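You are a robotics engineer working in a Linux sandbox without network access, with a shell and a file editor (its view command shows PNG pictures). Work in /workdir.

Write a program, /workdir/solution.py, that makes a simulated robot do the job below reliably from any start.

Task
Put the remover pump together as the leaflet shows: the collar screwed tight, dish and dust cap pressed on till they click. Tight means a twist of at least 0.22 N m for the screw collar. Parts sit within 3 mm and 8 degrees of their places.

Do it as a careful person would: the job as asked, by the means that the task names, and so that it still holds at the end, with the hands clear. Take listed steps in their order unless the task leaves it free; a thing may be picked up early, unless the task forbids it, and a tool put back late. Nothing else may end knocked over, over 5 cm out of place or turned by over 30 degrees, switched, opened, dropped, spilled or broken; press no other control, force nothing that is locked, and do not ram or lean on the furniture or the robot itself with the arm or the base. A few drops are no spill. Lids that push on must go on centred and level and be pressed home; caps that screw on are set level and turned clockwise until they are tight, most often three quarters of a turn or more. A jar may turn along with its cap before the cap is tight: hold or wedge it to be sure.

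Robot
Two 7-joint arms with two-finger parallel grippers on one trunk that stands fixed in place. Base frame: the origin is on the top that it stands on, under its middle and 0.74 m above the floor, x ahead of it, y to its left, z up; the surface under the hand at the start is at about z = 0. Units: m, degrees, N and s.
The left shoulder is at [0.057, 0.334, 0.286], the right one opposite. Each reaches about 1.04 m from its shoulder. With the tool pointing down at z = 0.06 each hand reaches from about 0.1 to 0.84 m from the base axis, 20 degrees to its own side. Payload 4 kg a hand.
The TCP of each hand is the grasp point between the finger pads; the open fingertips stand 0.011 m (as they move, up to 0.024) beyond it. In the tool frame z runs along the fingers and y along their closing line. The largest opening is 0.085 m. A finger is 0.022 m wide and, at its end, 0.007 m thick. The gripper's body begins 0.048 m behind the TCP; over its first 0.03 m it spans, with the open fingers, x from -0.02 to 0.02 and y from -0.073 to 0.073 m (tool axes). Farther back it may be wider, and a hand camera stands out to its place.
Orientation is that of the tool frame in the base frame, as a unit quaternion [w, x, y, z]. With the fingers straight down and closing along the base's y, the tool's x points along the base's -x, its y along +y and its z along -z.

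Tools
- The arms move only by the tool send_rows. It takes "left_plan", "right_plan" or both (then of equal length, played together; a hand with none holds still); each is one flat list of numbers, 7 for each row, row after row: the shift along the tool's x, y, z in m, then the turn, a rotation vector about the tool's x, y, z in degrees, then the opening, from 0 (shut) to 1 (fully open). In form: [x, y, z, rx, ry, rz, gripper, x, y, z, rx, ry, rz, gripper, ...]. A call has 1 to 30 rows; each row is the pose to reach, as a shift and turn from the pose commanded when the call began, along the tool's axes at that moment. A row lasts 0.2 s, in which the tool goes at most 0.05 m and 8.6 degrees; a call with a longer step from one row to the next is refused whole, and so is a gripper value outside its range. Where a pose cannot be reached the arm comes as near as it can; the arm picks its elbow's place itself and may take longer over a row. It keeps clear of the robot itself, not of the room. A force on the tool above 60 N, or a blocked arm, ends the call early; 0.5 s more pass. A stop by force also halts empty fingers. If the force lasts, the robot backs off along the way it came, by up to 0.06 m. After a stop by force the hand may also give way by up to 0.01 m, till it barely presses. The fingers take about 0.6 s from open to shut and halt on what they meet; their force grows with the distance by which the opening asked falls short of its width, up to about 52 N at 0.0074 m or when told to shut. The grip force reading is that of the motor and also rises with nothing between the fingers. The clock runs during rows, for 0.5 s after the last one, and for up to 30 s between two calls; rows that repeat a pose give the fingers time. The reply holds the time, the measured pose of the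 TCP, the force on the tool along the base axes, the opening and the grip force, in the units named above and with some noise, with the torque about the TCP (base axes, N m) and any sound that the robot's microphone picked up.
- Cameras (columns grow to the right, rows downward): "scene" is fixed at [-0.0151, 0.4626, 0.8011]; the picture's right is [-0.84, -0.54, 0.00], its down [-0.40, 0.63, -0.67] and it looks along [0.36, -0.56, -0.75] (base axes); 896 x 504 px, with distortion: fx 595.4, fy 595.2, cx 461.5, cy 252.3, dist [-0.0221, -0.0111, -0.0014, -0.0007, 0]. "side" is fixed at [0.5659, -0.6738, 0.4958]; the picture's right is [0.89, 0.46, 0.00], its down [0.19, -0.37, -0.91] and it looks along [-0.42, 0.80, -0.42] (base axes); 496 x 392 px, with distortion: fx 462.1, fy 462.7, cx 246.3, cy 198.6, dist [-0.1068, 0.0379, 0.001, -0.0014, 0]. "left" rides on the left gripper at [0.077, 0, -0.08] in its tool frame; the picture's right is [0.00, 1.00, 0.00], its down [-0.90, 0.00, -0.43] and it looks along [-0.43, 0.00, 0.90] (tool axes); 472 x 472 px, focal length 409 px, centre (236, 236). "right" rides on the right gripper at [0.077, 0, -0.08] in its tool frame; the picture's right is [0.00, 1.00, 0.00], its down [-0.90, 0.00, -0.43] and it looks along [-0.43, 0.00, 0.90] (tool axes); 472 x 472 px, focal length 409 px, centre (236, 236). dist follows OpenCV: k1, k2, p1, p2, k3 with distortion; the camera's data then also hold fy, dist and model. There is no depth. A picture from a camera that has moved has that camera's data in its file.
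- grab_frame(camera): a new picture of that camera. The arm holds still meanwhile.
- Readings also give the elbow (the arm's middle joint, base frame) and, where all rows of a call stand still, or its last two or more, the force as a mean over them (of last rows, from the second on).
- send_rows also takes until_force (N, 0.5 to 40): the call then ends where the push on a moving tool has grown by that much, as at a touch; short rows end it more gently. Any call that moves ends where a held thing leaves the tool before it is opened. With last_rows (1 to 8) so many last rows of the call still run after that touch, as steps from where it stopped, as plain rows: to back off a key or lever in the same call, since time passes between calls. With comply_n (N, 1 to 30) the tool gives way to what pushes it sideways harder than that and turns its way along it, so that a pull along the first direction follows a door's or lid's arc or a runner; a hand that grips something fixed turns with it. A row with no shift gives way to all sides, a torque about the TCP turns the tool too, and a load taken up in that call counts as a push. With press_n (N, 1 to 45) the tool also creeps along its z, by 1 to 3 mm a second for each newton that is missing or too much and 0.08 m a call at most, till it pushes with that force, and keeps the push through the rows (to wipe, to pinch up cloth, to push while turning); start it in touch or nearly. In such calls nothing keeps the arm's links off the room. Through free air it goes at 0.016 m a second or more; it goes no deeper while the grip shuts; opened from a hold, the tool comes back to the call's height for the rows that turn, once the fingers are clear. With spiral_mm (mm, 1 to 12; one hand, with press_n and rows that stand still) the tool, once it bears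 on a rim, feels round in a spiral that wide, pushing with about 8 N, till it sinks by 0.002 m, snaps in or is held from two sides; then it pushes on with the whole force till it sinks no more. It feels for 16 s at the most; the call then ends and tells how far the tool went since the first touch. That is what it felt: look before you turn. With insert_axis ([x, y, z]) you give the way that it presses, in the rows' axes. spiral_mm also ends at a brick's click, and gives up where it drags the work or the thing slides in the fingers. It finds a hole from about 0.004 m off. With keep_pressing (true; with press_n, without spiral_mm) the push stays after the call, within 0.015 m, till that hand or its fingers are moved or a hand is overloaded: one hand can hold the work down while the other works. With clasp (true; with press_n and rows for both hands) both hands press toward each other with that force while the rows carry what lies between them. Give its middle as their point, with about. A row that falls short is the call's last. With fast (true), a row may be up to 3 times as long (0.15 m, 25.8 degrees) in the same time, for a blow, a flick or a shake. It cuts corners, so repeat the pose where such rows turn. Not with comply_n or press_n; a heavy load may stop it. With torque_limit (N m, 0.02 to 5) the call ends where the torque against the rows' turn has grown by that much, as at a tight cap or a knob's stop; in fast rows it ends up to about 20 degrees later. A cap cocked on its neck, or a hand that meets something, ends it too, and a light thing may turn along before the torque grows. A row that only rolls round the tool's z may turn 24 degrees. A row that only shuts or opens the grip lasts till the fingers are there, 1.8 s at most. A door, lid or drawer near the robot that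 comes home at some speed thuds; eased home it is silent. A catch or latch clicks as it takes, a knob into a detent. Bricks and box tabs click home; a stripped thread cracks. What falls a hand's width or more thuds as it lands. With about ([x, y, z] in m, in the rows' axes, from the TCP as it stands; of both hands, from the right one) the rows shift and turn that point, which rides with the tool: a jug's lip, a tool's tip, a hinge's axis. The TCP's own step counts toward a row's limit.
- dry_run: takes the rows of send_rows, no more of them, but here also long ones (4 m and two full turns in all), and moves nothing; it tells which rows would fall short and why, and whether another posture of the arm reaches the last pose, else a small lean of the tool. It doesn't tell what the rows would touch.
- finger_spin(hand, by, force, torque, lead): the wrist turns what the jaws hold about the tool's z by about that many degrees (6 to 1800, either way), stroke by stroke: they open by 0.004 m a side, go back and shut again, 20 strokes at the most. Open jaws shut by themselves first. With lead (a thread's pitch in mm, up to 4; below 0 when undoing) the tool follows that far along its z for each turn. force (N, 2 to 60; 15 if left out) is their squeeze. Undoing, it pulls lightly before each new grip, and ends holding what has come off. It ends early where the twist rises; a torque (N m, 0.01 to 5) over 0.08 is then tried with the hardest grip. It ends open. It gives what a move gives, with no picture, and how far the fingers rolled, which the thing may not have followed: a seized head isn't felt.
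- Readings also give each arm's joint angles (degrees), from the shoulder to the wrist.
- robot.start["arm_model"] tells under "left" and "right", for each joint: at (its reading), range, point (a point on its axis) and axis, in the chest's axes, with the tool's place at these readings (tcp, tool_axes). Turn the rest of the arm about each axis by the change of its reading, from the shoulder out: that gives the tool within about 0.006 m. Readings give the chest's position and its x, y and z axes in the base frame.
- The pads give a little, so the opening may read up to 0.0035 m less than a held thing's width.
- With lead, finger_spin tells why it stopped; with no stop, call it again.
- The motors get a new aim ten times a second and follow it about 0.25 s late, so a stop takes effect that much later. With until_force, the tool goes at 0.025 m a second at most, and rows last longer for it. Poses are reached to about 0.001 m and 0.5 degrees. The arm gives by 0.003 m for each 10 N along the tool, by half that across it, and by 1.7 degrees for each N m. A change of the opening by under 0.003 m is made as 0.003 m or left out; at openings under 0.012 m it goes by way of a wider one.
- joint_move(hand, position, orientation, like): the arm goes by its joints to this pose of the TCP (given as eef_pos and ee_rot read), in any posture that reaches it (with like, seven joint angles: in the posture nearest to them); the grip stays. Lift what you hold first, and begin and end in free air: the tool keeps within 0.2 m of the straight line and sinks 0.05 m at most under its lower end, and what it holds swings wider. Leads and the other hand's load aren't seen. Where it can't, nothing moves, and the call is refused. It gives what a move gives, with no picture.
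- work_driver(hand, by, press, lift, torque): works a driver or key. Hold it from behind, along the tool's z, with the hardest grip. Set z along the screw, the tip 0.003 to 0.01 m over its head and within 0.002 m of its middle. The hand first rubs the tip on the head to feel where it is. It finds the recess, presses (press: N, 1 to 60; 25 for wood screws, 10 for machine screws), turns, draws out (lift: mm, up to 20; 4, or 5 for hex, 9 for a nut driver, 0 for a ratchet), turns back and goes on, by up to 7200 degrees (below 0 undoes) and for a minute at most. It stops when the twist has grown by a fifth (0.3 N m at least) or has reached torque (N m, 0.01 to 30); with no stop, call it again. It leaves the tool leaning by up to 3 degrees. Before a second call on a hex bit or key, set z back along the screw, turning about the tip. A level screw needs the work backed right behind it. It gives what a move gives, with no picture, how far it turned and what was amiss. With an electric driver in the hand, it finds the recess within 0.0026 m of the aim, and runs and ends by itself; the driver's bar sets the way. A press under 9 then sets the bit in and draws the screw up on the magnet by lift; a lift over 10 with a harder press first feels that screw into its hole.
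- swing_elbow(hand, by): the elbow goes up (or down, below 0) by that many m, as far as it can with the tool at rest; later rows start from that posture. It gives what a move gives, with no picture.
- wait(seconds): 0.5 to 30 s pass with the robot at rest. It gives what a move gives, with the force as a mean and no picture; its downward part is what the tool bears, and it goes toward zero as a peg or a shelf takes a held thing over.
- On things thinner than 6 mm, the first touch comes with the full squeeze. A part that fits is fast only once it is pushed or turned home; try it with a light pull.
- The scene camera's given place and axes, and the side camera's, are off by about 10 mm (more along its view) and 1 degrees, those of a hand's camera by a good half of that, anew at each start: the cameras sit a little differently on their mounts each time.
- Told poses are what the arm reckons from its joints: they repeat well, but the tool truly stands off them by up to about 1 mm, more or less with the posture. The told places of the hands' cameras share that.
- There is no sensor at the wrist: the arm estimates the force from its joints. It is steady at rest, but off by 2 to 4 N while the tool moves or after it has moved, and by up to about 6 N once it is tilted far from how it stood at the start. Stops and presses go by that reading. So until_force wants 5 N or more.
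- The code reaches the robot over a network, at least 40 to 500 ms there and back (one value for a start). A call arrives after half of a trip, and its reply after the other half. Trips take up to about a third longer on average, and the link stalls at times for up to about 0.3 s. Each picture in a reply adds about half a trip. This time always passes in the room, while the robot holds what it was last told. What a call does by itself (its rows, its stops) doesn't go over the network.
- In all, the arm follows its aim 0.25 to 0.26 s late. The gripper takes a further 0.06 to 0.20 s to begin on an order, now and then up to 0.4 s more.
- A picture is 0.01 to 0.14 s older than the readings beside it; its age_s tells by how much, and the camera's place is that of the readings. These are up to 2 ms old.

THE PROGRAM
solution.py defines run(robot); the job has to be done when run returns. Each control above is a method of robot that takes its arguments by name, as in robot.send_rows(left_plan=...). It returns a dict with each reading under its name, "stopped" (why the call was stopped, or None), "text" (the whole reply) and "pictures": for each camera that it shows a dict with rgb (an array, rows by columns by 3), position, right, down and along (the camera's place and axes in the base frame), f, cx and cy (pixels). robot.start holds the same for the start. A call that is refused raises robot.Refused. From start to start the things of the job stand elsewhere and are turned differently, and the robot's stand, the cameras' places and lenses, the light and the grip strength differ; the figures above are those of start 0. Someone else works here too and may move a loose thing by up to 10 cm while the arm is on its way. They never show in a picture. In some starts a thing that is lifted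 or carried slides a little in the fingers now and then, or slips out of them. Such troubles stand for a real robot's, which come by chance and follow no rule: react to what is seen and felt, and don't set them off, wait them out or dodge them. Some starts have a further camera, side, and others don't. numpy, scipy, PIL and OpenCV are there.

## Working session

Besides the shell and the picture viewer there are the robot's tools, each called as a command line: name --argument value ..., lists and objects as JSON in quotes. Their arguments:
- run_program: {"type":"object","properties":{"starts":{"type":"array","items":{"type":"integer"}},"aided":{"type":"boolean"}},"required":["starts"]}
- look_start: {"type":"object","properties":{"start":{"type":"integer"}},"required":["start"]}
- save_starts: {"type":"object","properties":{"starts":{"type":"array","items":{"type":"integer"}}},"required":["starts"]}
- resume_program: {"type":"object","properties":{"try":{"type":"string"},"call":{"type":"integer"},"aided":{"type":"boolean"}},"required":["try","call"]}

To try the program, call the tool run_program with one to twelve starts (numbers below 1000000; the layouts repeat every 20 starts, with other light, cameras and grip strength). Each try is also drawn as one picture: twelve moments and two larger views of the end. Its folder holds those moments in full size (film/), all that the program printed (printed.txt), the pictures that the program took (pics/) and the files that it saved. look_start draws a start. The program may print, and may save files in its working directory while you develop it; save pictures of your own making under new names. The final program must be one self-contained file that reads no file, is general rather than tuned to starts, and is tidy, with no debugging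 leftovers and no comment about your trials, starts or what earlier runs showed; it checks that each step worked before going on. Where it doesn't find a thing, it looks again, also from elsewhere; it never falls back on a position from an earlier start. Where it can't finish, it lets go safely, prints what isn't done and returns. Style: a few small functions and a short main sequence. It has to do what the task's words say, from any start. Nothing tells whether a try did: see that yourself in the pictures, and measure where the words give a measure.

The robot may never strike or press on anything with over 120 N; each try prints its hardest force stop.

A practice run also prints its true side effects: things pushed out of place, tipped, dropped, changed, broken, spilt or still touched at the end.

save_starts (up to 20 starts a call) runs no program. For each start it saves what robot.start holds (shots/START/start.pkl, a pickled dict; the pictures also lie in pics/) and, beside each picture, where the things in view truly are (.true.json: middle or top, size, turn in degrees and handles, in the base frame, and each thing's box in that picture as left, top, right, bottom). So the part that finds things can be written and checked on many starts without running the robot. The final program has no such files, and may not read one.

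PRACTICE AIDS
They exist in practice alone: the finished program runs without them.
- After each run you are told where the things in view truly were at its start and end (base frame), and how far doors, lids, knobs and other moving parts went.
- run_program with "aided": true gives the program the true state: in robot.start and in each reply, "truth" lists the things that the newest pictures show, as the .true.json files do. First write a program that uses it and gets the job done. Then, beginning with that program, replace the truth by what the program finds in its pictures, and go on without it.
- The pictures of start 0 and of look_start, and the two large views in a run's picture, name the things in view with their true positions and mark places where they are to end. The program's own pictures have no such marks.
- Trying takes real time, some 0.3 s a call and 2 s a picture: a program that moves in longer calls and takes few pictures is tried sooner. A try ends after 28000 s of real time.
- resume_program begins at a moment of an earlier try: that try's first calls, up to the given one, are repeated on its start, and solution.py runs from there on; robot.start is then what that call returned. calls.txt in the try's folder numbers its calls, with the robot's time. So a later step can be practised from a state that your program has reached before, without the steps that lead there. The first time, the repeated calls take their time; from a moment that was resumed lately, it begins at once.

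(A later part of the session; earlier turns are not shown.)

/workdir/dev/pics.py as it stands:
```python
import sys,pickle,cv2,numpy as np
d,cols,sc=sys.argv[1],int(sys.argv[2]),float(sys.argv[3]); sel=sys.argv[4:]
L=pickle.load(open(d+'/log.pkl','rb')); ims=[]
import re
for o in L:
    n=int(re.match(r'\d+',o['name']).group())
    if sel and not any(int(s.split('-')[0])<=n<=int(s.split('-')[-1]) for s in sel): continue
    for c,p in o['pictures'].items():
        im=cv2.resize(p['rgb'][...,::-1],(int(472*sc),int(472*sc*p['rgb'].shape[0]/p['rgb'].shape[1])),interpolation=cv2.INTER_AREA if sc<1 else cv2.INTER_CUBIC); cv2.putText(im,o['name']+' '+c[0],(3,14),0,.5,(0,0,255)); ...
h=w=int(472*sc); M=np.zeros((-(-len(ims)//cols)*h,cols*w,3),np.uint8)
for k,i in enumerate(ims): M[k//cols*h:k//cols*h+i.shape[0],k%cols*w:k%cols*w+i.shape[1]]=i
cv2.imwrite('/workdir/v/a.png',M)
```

```bash
cd /workdir; d=$(ls -d runs/* | tail -1); grep -v picture $d/trace.txt | sed -e 's/ M=\[[^]]*\]//' -e 's/the force on the tool changed.*got//' -e 's/ F=\[[^]]*\]\(.*\)q=/\1q=/' | awk '/##|\{|\/[1-9]|w=3/' | cut -c1-170;  python3 dev/pics.py $d 6 .66
```

```text
## seal [235.33  81.25  18.  ] [-0.   0.  57.3]
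8 l t=14.3 p=[235.5 81.4 40.9] w=37.4/0.2   q=[42 31 -16 132 25 19 2]
10 l t=15.6 p=[235.5 81.3 40.9] w=34.4/0.5   q=[42 31 -16 132 25 19 2]
12 l t=17.2 p=[235.5 81.3 40.9] w=30.7/0.3   q=[42 31 -16 132 25 19 2]
14 l t=18.7 p=[235.5 81.3 40.9] w=39.6/0.1   q=[42 31 -16 132 25 19 2]
15 l t=20.1 p=[235.5 81.3 41.0] w=33.3/1.0   q=[42 31 -16 132 25 19 2]
16 l t=21.3 p=[234.8 81.6 151.2] w=32.9/0.0   q=[29 15 -30 124 11 42 15]
## inhand [ 0.44 -0.69 22.82] [ -0.22  -0.1  -57.3 ]
## truth seal ([0.236, 0.082, 0.02], -83.0, 0, [0.037, 0.037, 0.004])
18 l t=22.8 p=[325.5 0.5 125.4] w=32.9/0.0   q=[33 31 -25 105 18 47 15]
## bottle [325.65   1.83  10.5 ] [ 0.   0.  57.3]
## seal [326.31   0.28 102.14] [-0.04 -0.31 57.3 ]
20 l t=23.8 p=[324.9 1.9 125.1] w=32.9/0.1   q=[33 31 -25 106 18 47 14]
21 l t=26.4 p=[325.0 1.6 111.0] w=32.9/0.1 {'until_force': 5} ["stopped in row 10 (left hand): "] q=[33 32 -25 106 19 44 14]
## truth seal ([0.236, 0.082, 0.02], -83.0, 0, [0.037, 0.037, 0.004])
## truth seal ([0.236, 0.082, 0.02], -83.0, 0, [0.037, 0.037, 0.004])
## truth bottle ([0.326, 0.001, 0.051], -83.0, 0, [0.054, 0.054, 0.081])
34 l t=39.7 p=[264.9 207.7 39.8] w=19.6/20.1   q=[7 31 -30 143 60 17 103]
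35 l t=41.3 p=[264.9 207.2 189.9] w=19.6/19.9   q=[-44 11 -82 129 14 50 150]
36 l t=45.9 p=[298.3 104.2 218.1] w=19.6/19.5   q=[10 12 -38 113 9 57 -15]
37 l t=46.7 p=[300.1 99.0 219.7] w=19.6/20.0   q=[12 12 -37 112 9 57 -23]
38 l t=51.3 p=[300.2 4.7 200.6] w=19.6/20.0   q=[-12 22 -42 135 -81 28 -34]
39 l t=52.1 p=[300.0 -0.0 199.4] w=19.6/19.8   q=[-12 24 -42 137 -88 28 -32]
## bar by right [300.21  15.38 135.24] [ -0.05 -25.94  51.09]
49 r t=65.1 p=[300.2 -31.6 226.8] w=19.6/19.2   q=[0 9 -38 122 -26 36 73]
54 r t=76.4 p=[325.5 2.6 200.4] w=19.6/20.0   q=[37 23 -19 99 9 58 29]
## held [  0.83  -0.2  102.83] [ -0.49   0.02 -57.3 ]
56 r t=77.3 p=[325.8 2.0 157.9] w=19.6/20.5   q=[38 27 -18 102 11 52 28]
57 r t=78.1 p=[325.8 1.9 158.3] w=19.6/20.4   q=[38 27 -18 102 11 52 28]
58 r t=80.9 p=[325.4 1.8 118.5] w=19.6/19.6 {'until_force': 6}  q=[39 31 -17 105 12 45 26]
## bar [325.54   1.68  15.57] [-0.11  0.11 57.3 ]
## truth barrel ([0.325, 0.001, 0.06], -14.0, 0, [0.036, 0.036, 0.087])
## truth seal ([0.236, 0.082, 0.02], -83.0, 0, [0.037, 0.037, 0.004])
## truth bottle ([0.326, 0.001, 0.051], -83.0, 0, [0.054, 0.054, 0.081])
62 r t=86.3 p=[273.5 -49.6 161.7] w=30.0/0.1   q=[19 23 -43 115 20 49 95]
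63 r t=87.4 p=[272.9 -48.5 82.1] w=30.0/0.0   q=[26 32 -35 121 31 35 86]
## spring [273.59 -48.79  10.5 ] [-0.   0.  57.3]
65 r t=88.5 p=[273.3 -48.7 52.2] w=30.0/0.0   q=[30 35 -30 122 35 30 82]
66 r t=89.9 p=[273.3 -48.8 52.2] w=13.3/20.8   q=[30 35 -30 122 35 30 82]
## held [-0.38 -0.09 41.7 ] [  0.13   0.22 -57.3 ]
67 r t=91.1 p=[273.1 -49.0 173.0] w=13.3/20.2   q=[18 22 -44 114 19 51 96]
68 r t=92.8 p=[325.5 1.9 152.6] w=13.3/20.7   q=[23 32 -40 103 24 53 95]
## truth spring ([0.326, 0.002, 0.125], 61.0, 1, [0.014, 0.013, 0.028])
## held [-0.18  0.06 41.92] [  0.23   0.69 -57.3 ]
## bar [325.5    1.61  15.57] [-0.11  0.11 57.3 ]
70 r t=93.8 p=[325.4 0.2 147.8] w=13.3/20.8   q=[23 32 -40 103 24 52 95]
71 r t=94.6 p=[324.7 1.3 147.7] w=13.3/20.6   q=[23 32 -40 103 24 52 95]
72 r t=95.4 p=[325.7 1.5 147.7] w=13.3/20.6   q=[23 32 -40 103 24 52 95]
73 r t=96.2 p=[326.1 0.8 147.4] w=13.3/20.3   q=[23 32 -40 103 25 52 95]
74 r t=97.0 p=[324.7 1.3 147.6] w=13.3/21.0   q=[23 32 -40 103 25 52 95]
75 r t=97.8 p=[324.8 1.2 147.5] w=13.3/21.0   q=[23 32 -40 103 24 52 95]
76 r t=100.4 p=[325.2 0.9 127.9] w=13.3/20.2 {'until_force': 5}  q=[24 33 -38 105 26 49 93]
## truth spring ([0.326, 0.001, 0.1], 61.0, 0, [0.014, 0.013, 0.028])
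78 r t=101.9 p=[325.3 1.1 128.1] w=30.3/0.1   q=[24 33 -38 105 26 49 93]
79 r t=102.7 p=[325.6 1.1 157.9] w=30.3/0.1   q=[22 31 -40 103 24 53 95]
## truth spring ([0.325, 0.002, 0.079], 63.0, 0, [0.014, 0.013, 0.028])
## truth barrel ([0.325, 0.001, 0.06], -14.0, 0, [0.036, 0.036, 0.087])
81 r t=103.9 p=[324.9 1.0 218.4] w=30.3/0.1   q=[20 26 -44 97 20 63 99]
82 r t=108.6 p=[302.5 -590.7 278.2] w=30.3/0.1   q=[-40 8 8 102 -1 68 56]
83 r t=110.2 p=[302.5 -618.5 280.6] w=30.3/0.0   q=[-41 11 10 99 -2 69 52]
84 r t=111.0 p=[300.0 -619.9 279.6] w=30.3/0.1   q=[-41 11 10 99 -2 69 52]
85 l t=115.4 p=[226.4 161.1 165.3] w=30.0/0.1   q=[5 5 -41 133 5 42 69]
86 l t=117.2 p=[225.2 160.5 85.1] w=30.0/0.1   q=[21 20 -30 141 26 23 45]
## plunger [225.57 160.39  10.5 ] [ 0.  -0.  57.3]
88 l t=118.3 p=[225.4 161.0 54.6] w=30.0/0.0   q=[29 25 -20 143 35 15 37]
89 l t=119.1 p=[225.6 160.8 54.9] w=30.0/0.1   q=[29 25 -20 143 35 15 37]
90 l t=119.9 p=[225.4 159.1 55.0] w=30.0/0.1   q=[30 25 -20 143 35 15 37]
91 l t=120.7 p=[225.7 160.8 54.7] w=30.0/0.1   q=[29 25 -20 143 35 15 37]
92 l t=121.5 p=[225.8 160.7 54.8] w=30.0/0.1   q=[30 25 -20 143 35 15 37]
93 l t=122.3 p=[225.7 160.7 54.8] w=30.0/0.1   q=[30 25 -20 143 35 15 37]
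94 l t=124.2 p=[225.4 160.4 54.7] w=8.1/19.7   q=[30 25 -20 143 35 15 37]
## held [ 0.08 -0.06 44.2 ] [ -0.2   -0.11 -57.3 ]
95 l t=125.4 p=[225.4 159.8 175.8] w=8.1/19.2   q=[1 4 -45 131 4 45 69]
96 l t=127.2 p=[325.3 1.6 153.8] w=8.1/20.2   q=[24 31 -37 103 23 53 47]
## truth plunger ([0.326, 0.002, 0.126], -83.0, 1, [0.014, 0.014, 0.032])
## held [-0.56 -0.65 43.81] [ -0.29   0.01 -57.3 ]
## bar [325.73   1.8   15.57] [-0.11  0.11 57.3 ]
98 l t=128.3 p=[325.6 1.4 149.3] w=8.1/20.0   q=[25 31 -37 103 23 52 46]
99 l t=129.1 p=[324.0 1.8 149.3] w=8.1/19.4   q=[25 31 -37 104 23 52 46]
100 l t=129.9 p=[324.8 1.9 149.8] w=8.1/19.5   q=[25 31 -37 103 23 52 46]
101 l t=130.7 p=[325.4 0.8 149.9] w=8.1/20.0   q=[25 31 -37 103 23 52 46]
102 l t=131.5 p=[324.6 1.8 148.7] w=8.1/19.6   q=[25 31 -37 104 23 52 46]
103 l t=132.3 p=[324.8 2.0 149.9] w=8.1/19.8   q=[25 31 -37 103 23 52 46]
104 l t=134.9 p=[325.4 0.9 137.2] w=8.1/19.9 {'until_force': 5} ["stopped in row 10 (left hand): "] q=[25 32 -36 104 24 51 46]
## truth plunger ([0.326, 0.001, 0.109], -83.0, 1, [0.014, 0.014, 0.032])
106 l t=136.6 p=[325.2 1.1 137.1] w=30.0/0.1   q=[26 32 -36 104 24 51 45]
107 l t=137.4 p=[325.1 0.7 167.7] w=30.0/0.1   q=[24 29 -38 102 22 56 47]
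## truth plunger ([0.326, 0.002, 0.109], -83.0, 0, [0.014, 0.014, 0.032])
## truth barrel ([0.326, 0.002, 0.06], -14.0, 0, [0.036, 0.036, 0.087])
## collar [377.28 102.35   5.39] [14.15  1.95 55.49]
114 l t=144.8 p=[384.4 103.7 34.1] w=46.6/35.9   q=[0 53 -46 103 33 51 109]
## held [ 0.01 -0.42 29.61] [ -0.29   0.11 -57.3 ]
115 l t=146.3 p=[384.3 103.0 174.8] w=46.6/35.3   q=[-5 40 -56 95 23 69 114]
116 l t=147.6 p=[325.4 2.6 164.7] w=46.6/35.3   q=[17 34 -50 102 31 58 90]
## held [ 0.37 -0.51 29.12] [ -0.64  -0.59 -57.29]
## bottle [324.92   0.93  10.5 ] [ 0.  -0.  57.3]
118 l t=148.5 p=[324.2 2.1 143.9] w=46.6/35.9   q=[18 35 -49 104 33 54 88]
119 l t=149.3 p=[324.8 1.1 144.6] w=46.6/35.6   q=[18 35 -49 104 33 54 88]
120 l t=150.1 p=[324.8 1.2 144.6] w=46.6/35.4   q=[18 35 -49 104 33 54 88]
121 l t=150.9 p=[325.2 2.7 144.5] w=46.2/35.8   q=[18 35 -49 105 33 54 88]
122 l t=151.7 p=[324.2 1.9 144.7] w=46.2/35.5   q=[18 35 -49 105 33 54 88]
123 l t=152.5 p=[325.0 1.1 144.5] w=46.2/35.5   q=[18 35 -49 104 33 54 88]
125 l t=155.9 p=[325.1 1.6 114.7] w=46.2/35.2 {'until_force': 8} ["stopped in row 13 (left hand): "] q=[20 38 -46 106 36 50 86]
## truth collar ([0.326, 0.001, 0.101], 92.0, 0, [0.047, 0.047, 0.031])
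## truth plunger ([0.326, 0.002, 0.109], -83.0, 0, [0.014, 0.014, 0.032])
## truth bottle ([0.325, 0.001, 0.051], -83.0, 0, [0.054, 0.054, 0.081])
```

View /workdir/v/a.png

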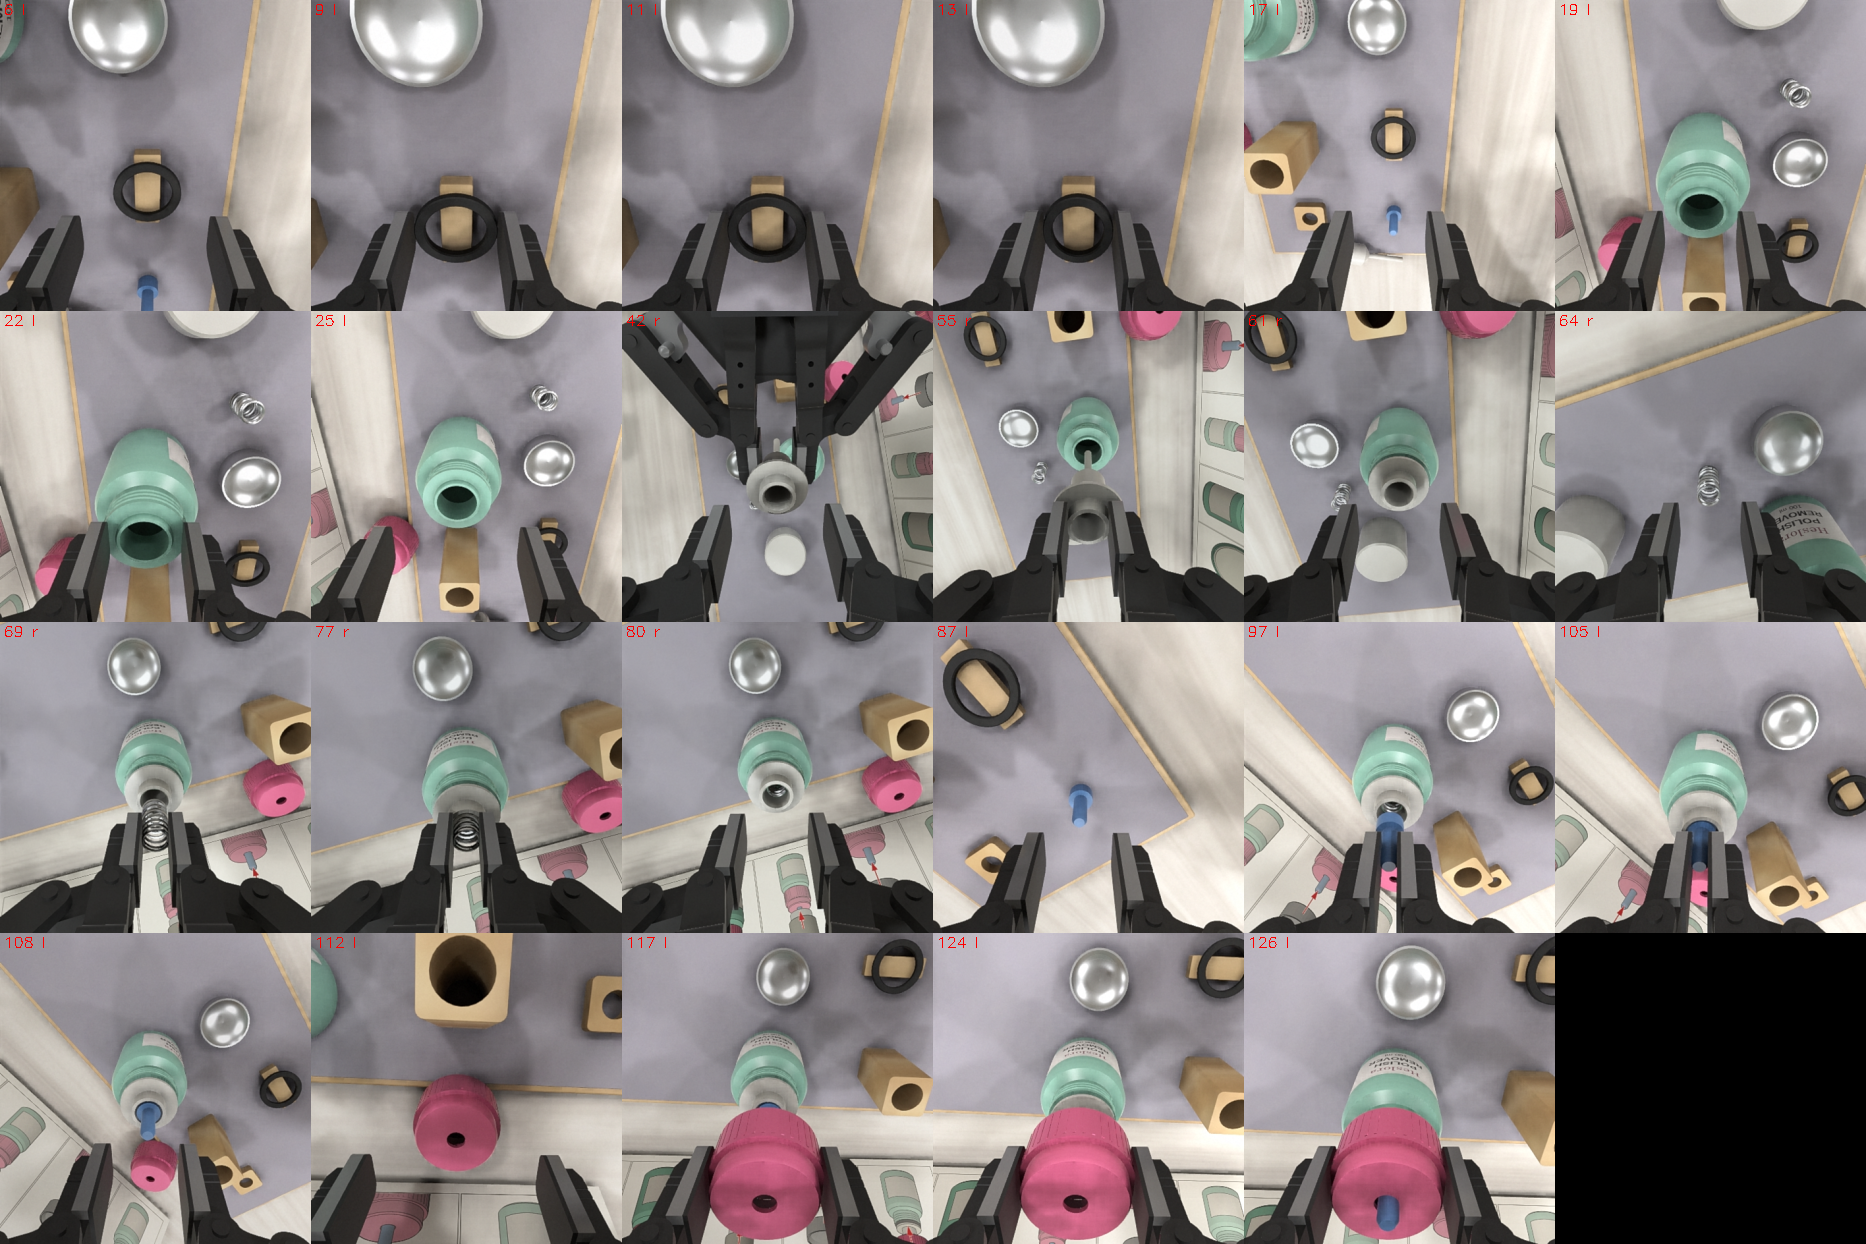

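```bash
cd /workdir && ls . src dev runs && cat src/a_geometry.py src/b_shapes.py src/c_fit.py src/e_hand.py
```

```text
.:
dev
pics
runs
shots
solution.py
src
start0
v

dev:
M0_left.npy
M0_right.npy
ba.py
base0.py
base1.py
e1.py
e2.py
e3.py
e4.py
lib.py
m0_left.npy
m0_right.npy
mont.py
pics.py
rect.py
spy.py
t1.py
t2.py
x0.py
x1.py
x2.py

runs:
002_start0
003_start0
004_start0
005_start0
005_start3
005_start6
005_start8
006_start0
007_start0

src:
a_geometry.py
b_shapes.py
c_fit.py
e_hand.py
import itertools

import cv2
import numpy as np
from scipy.spatial.transform import Rotation

MM = 0.001
X, Y, Z = np.eye(3)


# ---------------------------------------------------------------- poses (4 x 4 matrices)

def unit(v):
    return np.asarray(v, float) / np.linalg.norm(v, axis=-1, keepdims=True)


def frame(place=(0, 0, 0), axes=np.eye(3)):
    pose = np.eye(4)
    pose[:3, :3], pose[:3, 3] = axes, place
    return pose


def turn(vector):
    """The pose that turns by a rotation vector in degrees."""
    return frame(axes=Rotation.from_rotvec(vector, degrees=True).as_matrix())


def turn_of(pose):
    return Rotation.from_matrix(pose[:3, :3]).as_rotvec(degrees=True)


def inverse(pose):
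    return frame(-pose[:3, 3] @ pose[:3, :3], pose[:3, :3].T)


def carry(pose, points):
    return np.asarray(points) @ pose[:3, :3].T + pose[:3, 3]


def angle(a, b):
    return np.degrees(np.arccos(np.clip(unit(a) @ unit(b), -1, 1)))


def swing(a, b):
    """The shortest turn that takes direction a to direction b."""
    normal = np.cross(a, b)
    return turn(angle(a, b) * unit(normal if np.linalg.norm(normal) > 1e-9 else np.cross(a, [.6, .7, .1])))


# ---------------------------------------------------------------- shapes

class Round:
    """A turned part, given by its section as (radius, height) corners in mm."""

    def __init__(self, *section):
        self.section = np.array(section, float) * MM
        self.radius, self.height = self.section.max(0)
        self.solid = np.zeros((400, 160), np.uint8)
        cv2.fillPoly(self.solid, [np.int32((np.array(section) + (0, 2)) * 4)], 1)
        self.solid = cv2.erode(self.solid, np.ones((3, 3), np.uint8))

    def contains(self, points):
        radius = np.minimum(np.hypot(points[..., 0], points[..., 1]) * 4000, 159)
        height = np.clip(points[..., 2] * 4000 + 8, 0, 399)
        return self.solid[np.int32(height + .5), np.int32(radius + .5)] > 0

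    def hides(self, points, eye):
        steps = np.cumsum(np.linspace(.5, 2.5, 40))[:, None, None] * MM
        return self.contains(points + steps * unit(eye - points)).any(0)

    def edges(self, eye, spacing):
        """Points and tangents of the rims and flanks that are seen from the eye."""
        far, bearing = np.hypot(eye[0], eye[1]) + 1e-9, np.arctan2(eye[1], eye[0])
        points, tangents = [], []
        for (r0, h0), (r1, h1) in zip(self.section, np.roll(self.section, -1, 0)):
            if r0 > 0:
                a = np.linspace(0, 2 * np.pi, max(8, int(2 * np.pi * r0 / spacing)), endpoint=False)
                points.append(np.c_[r0 * np.cos(a), r0 * np.sin(a), h0 + 0 * a])
                tangents.append(np.c_[-np.sin(a), np.cos(a), 0 * a])
            count = int((h1 - h0) / spacing)
            cosine = (r0 + (r1 - r0) / (h1 - h0) * (eye[2] - h0)) / far if count > 0 else 1
            for a in (bearing + np.arccos(cosine), bearing - np.arccos(cosine)) if abs(cosine) < 1 else ():
                ends = np.array([[r * np.cos(a), r * np.sin(a), h] for r, h in ((r0, h0), (r1, h1))])
                points.append(np.linspace(*ends, 2 * count + 1)[1::2])
                tangents.append(np.tile(unit(ends[1] - ends[0]), (count, 1)))
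        points, tangents = np.vstack(points), np.vstack(tangents)
        seen = ~self.hides(points, eye)
        return points[seen], tangents[seen]


class Lines:
    """A thing that is known by some of its edges, given as polylines in mm."""

    def __init__(self, *polylines):
        self.segments = [np.array(pair) * MM for line in polylines for pair in zip(line, line[1:])]

    def edges(self, eye, spacing):
        runs = [np.linspace(a, b, 2 * max(1, int(np.linalg.norm(b - a) / spacing / 2)) + 1)[1::2] for a, b in self.segments]
        return np.vstack(runs), np.vstack([np.tile(unit(b - a), (len(run), 1)) for run, (a, b) in zip(runs, self.segments)])


def oblong(x, y, z, half_x, half_y):
    return [(x + i * half_x, y + j * half_y, z) for i, j in ((1, 1), (1, -1), (-1, -1), (-1, 1), (1, 1))]


BOTTLE = Round((0, 0), (26, 0), (27, 1.3), (27, 55.3), (18.2, 60.5), (19, 77.3), (13.2, 77.3), (13.1, 80.5), (10.8, 80.5), (10.8, 58), (0, 58))
SEAL = Round((13.6, .6), (18.4, .5), (18.4, 3.5), (13.7, 3.5))
BARREL = Round((0, 0), (2.4, 0), (2.5, 38.6), (10.3, 46), (10.3, 75), (18, 75), (18, 77.7), (10.3, 77.7), (10.2, 87.2), (8.5, 87.2), (7.7, 55), (0, 55))
SPRING = Round((5.3, 0), (6.6, 0), (6.6, 28), (5.3, 28))
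PLUNGER = Round((0, 0), (7, .5), (7.1, 9.2), (3.9, 9.2), (3.9, 30), (2.8, 32), (0, 32))
COLLAR = Round((20, 0), (23.4, 0), (23.5, 20.8), (21.1, 21.1), (20.3, 30.8), (4.4, 30.8), (4.6, 28.5), (20, 28.5))
DISH = Round((0, 0), (19.5, 0), (19.5, 15), (18.1, 15), (0, 9))
CAP = Round((22, 0), (24, 0), (24, 38.2), (22.6, 40), (0, 40), (0, 38), (22, 38))
BOARD = Lines(oblong(0, 0, 10, 86, 226), oblong(40, 94.6, 74, 15, 15.2), oblong(40, 174.7, 18, 14, 14))


# ---------------------------------------------------------------- measuring in pictures

class View:
    """A hand camera's picture. Mount corrects the told camera pose and is shared by that camera's views."""

    def __init__(self, picture, mount):
        self.lab = cv2.cvtColor(cv2.GaussianBlur(picture["rgb"].astype(np.float32) / 255, (0, 0), .6), cv2.COLOR_RGB2Lab)
        axes = Rotation.from_matrix(np.c_[picture["right"], picture["down"], picture["along"]]).as_matrix()
        self.told, self.mount = frame(picture["position"], axes), mount
        self.focal, self.centre = picture["f"], np.array([picture["cx"], picture["cy"]]) - .5

    @property
    def pose(self):
        return self.told @ self.mount

    def project(self, points):
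        local = carry(inverse(self.pose), points)
        return local[..., :2] / np.maximum(local[..., 2:], MM) * self.focal + self.centre

    def shows(self, points):
        pixels = self.project(points)
        u, v = pixels[:, 0], pixels[:, 1]
        return (np.abs(pixels - self.centre) < self.centre - 4).all(1) & ((v < 300) | (abs(u - 236) < 120))

    def outline(self, shape, pose, spacing=2 * MM):
        """A thing's visible edges: places, pixels and normals in the picture."""
        points, tangents = shape.edges(carry(inverse(pose), self.pose[:3, 3]), spacing)
        points, ahead = carry(pose, points), carry(pose, points + tangents * 1e-4)
        seen = self.shows(points)
        pixels = self.project(points[seen])
        along = self.project(ahead[seen]) - pixels + 1e-12
        return points[seen], pixels, unit(along[:, ::-1] * (1, -1))

    def nearest_edges(self, pixels, normals, reach):
        """How far along each normal the likeliest edge lies (pixels), and its strength from 0 to 1."""
        offsets = np.arange(-reach - 1.5, reach + 1.6, .5)
        grid = np.float32(pixels[:, None] + offsets[:, None] * normals[:, None])
        side = np.float32(normals[:, None, ::-1] * (1, -1))
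        colours = sum(cv2.remap(self.lab, grid + k * side, None, cv2.INTER_LINEAR, borderMode=cv2.BORDER_REPLICATE) for k in (-1, 0, 1)) / 3
        slope = np.linalg.norm(colours[:, 3:] - colours[:, :-3], axis=2)
        before, here, after, offsets = slope[:, :-2], slope[:, 1:-1], slope[:, 2:], offsets[1:-4] + .75
        strength = np.where((here >= before) & (here > after), here ** 2 / (here ** 2 + 16), 0)
        pick = np.arange(len(pixels)), (strength * np.exp(-(offsets / reach) ** 2)).argmax(1)
        fine = .25 * (after - before)[pick] / np.maximum((2 * here - before - after)[pick], 1e-6)
        return offsets[pick[1]] + np.clip(fine, -.25, .25), strength[pick]

    def sensitivity(self, points, normals):
        """Pixels along each normal for each metre that its point moves."""
        local = carry(inverse(self.pose), points)
        rate = np.c_[normals, -(normals * local[:, :2]).sum(1) / local[:, 2]] * self.focal / local[:, 2:]
        return rate @ self.pose[:3, :3].T


def nudged(pose, step, pivot):
    """The pose after a small shift and a turn (radians) about a pivot."""
    return frame(pivot + step[:3]) @ turn(np.degrees(step[3:])) @ frame(-pivot) @ pose


def fit(things, views, reaches=(6, 4, 3, 2, 2, 1.5), mount=None):
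    """Move things [shape, pose, freedom], and a camera's mount if given, till their edges meet those seen."""
    size = 6 * len(things) + 6
    freedom = np.concatenate([thing[2] for thing in things] + [[6 * MM] * 3 + [.015] * 3 if mount is not None else [1e-7] * 6])
    poses, moved = [thing[1] for thing in things], np.zeros(size)
    for reach in reaches:
        rows, misses, weights = [np.zeros((0, size))], [[]], [[]]
        for (k, thing), view in itertools.product(enumerate(things), views):
            points, pixels, normals = view.outline(thing[0], poses[k])
            if len(points):
                miss, strength = view.nearest_edges(pixels, normals, reach)
                rate, camera = view.sensitivity(points, normals), view.pose
                row = np.zeros((len(points), size))
                row[:, 6 * k:6 * k + 6] = np.c_[rate, np.cross(points - poses[k][:3, 3], rate)]
                row[:, -6:] = -np.c_[rate @ camera[:3, :3], np.cross(points - camera[:3, 3], rate) @ camera[:3, :3]]
                rows.append(row), misses.append(miss), weights.append(strength)
        rows, misses, weights, step = np.vstack(rows), np.concatenate(misses), np.concatenate(weights), np.zeros(size)
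        for scale in (reach, reach / 2, reach / 3, reach / 4):
            trust = weights / (1 + ((misses - rows @ step) / scale) ** 2) ** 2 / 4
            step = np.linalg.solve(rows.T * trust @ rows + np.diag(freedom ** -2.), rows.T * trust @ misses - moved / freedom ** 2)
        moved += step
        poses = [nudged(pose, step[6 * k:6 * k + 6], pose[:3, 3]) for k, pose in enumerate(poses)]
        if mount is not None:
            mount[:] = mount @ nudged(np.eye(4), step[-6:], np.zeros(3))
    return poses


# ---------------------------------------------------------------- the hands

FULL_WIDTH = 0.085
DOWN = turn((0, 180, 0))


def fingertip(width):
    """How far the fingertips stand beyond the TCP at an opening."""
    return np.sqrt(.057 ** 2 - (width / 2 - .0055) ** 2) - .0326


def downward(place, yaw=0, tilt=(0, 0, 0)):
    return frame(place) @ turn(tilt) @ turn(Z * yaw) @ DOWN


class Hand:
    def __init__(self, robot, name, readings):
        self.robot, self.name, self.readings = robot, name, readings
        self.side = 1 if name == "left" else -1
        self.mount = np.eye(4)
        self.aim, self.opening = self.pose, FULL_WIDTH

    def reading(self, key):
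        return np.array(self.readings[f"{self.name}_{key}"])

    @property
    def pose(self):
        return frame(self.reading("eef_pos"), Rotation.from_quat(np.roll(self.reading("ee_rot"), -1)).as_matrix())

    def call(self, control, **arguments):
        reply = getattr(self.robot, control)(**arguments)
        self.readings.update(reply)
        return reply

    def look(self):
        return View(self.robot.grab_frame(camera=self.name)["pictures"][self.name], self.mount)

    def posture(self, pose):
        """A pose's tilt, its yaw within the wrist's range, and how far that is wound from the middle of the range."""
        tilt = swing(-Z, pose[:3, 2])
        wrist = carry(pose, (0, 0, -.3)) - (.06, self.side * .33, 0)
        middle = np.degrees(np.arctan2(wrist[1], wrist[0])) + self.side * 155
        wound = (turn_of(inverse(tilt) @ pose @ DOWN)[2] - middle + 180) % 360 - 180
        return turn_of(tilt), middle + wound, wound

    def send(self, poses, **options):
        """One call of rows through the poses. The aim follows the commanded pose, drawn towards the measured one."""
        rows = [[*step[:3, 3], *turn_of(step), self.opening / FULL_WIDTH] for step in inverse(self.aim) @ np.array(poses)]
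        reply = self.call("send_rows", **{self.name + "_plan": np.ravel(rows).tolist()}, **options)
        miss = inverse(poses[-1]) @ self.pose
        arrived = not reply["stopped"] and np.linalg.norm(miss[:3, 3]) < 4 * MM and np.linalg.norm(turn_of(miss)) < 2
        self.aim = poses[-1] @ frame(.2 * miss[:3, 3]) @ turn(.2 * turn_of(miss)) if arrived else self.pose
        return arrived

    def move(self, goal, stride=.045, **options):
        """Go straight to a pose, turning the way that the wrist allows."""
        start, end = (np.r_[pose[:3, 3], np.hstack(self.posture(pose)[:2])] for pose in (self.aim, goal))
        way = end - start
        count = int(max(np.linalg.norm(way[:3]) / stride, (np.linalg.norm(way[3:6]) + abs(way[6])) / 8.2)) + 1
        poses = [downward(s[:3], s[6], s[3:6]) for s in np.linspace(start, end, count + 1)[1:]]
        return all(self.send(poses[k:k + 20], **options) for k in range(0, count, 20))

    def settle(self, goal, tolerance=.35 * MM):
        """Go to a pose and correct till the measured pose is as near to it as the joints allow."""
        self.move(goal)
        for _ in range(5):
            miss = goal[:3, 3] - self.pose[:3, 3]
            if np.linalg.norm(miss @ goal[:3, :2]) < tolerance:
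                break
            self.send([frame(.7 * miss) @ self.aim])

    def grip(self, width):
        self.opening = min(width, FULL_WIDTH)
        self.send([self.aim] * 3)
        return float(self.reading("grip_width"))
```

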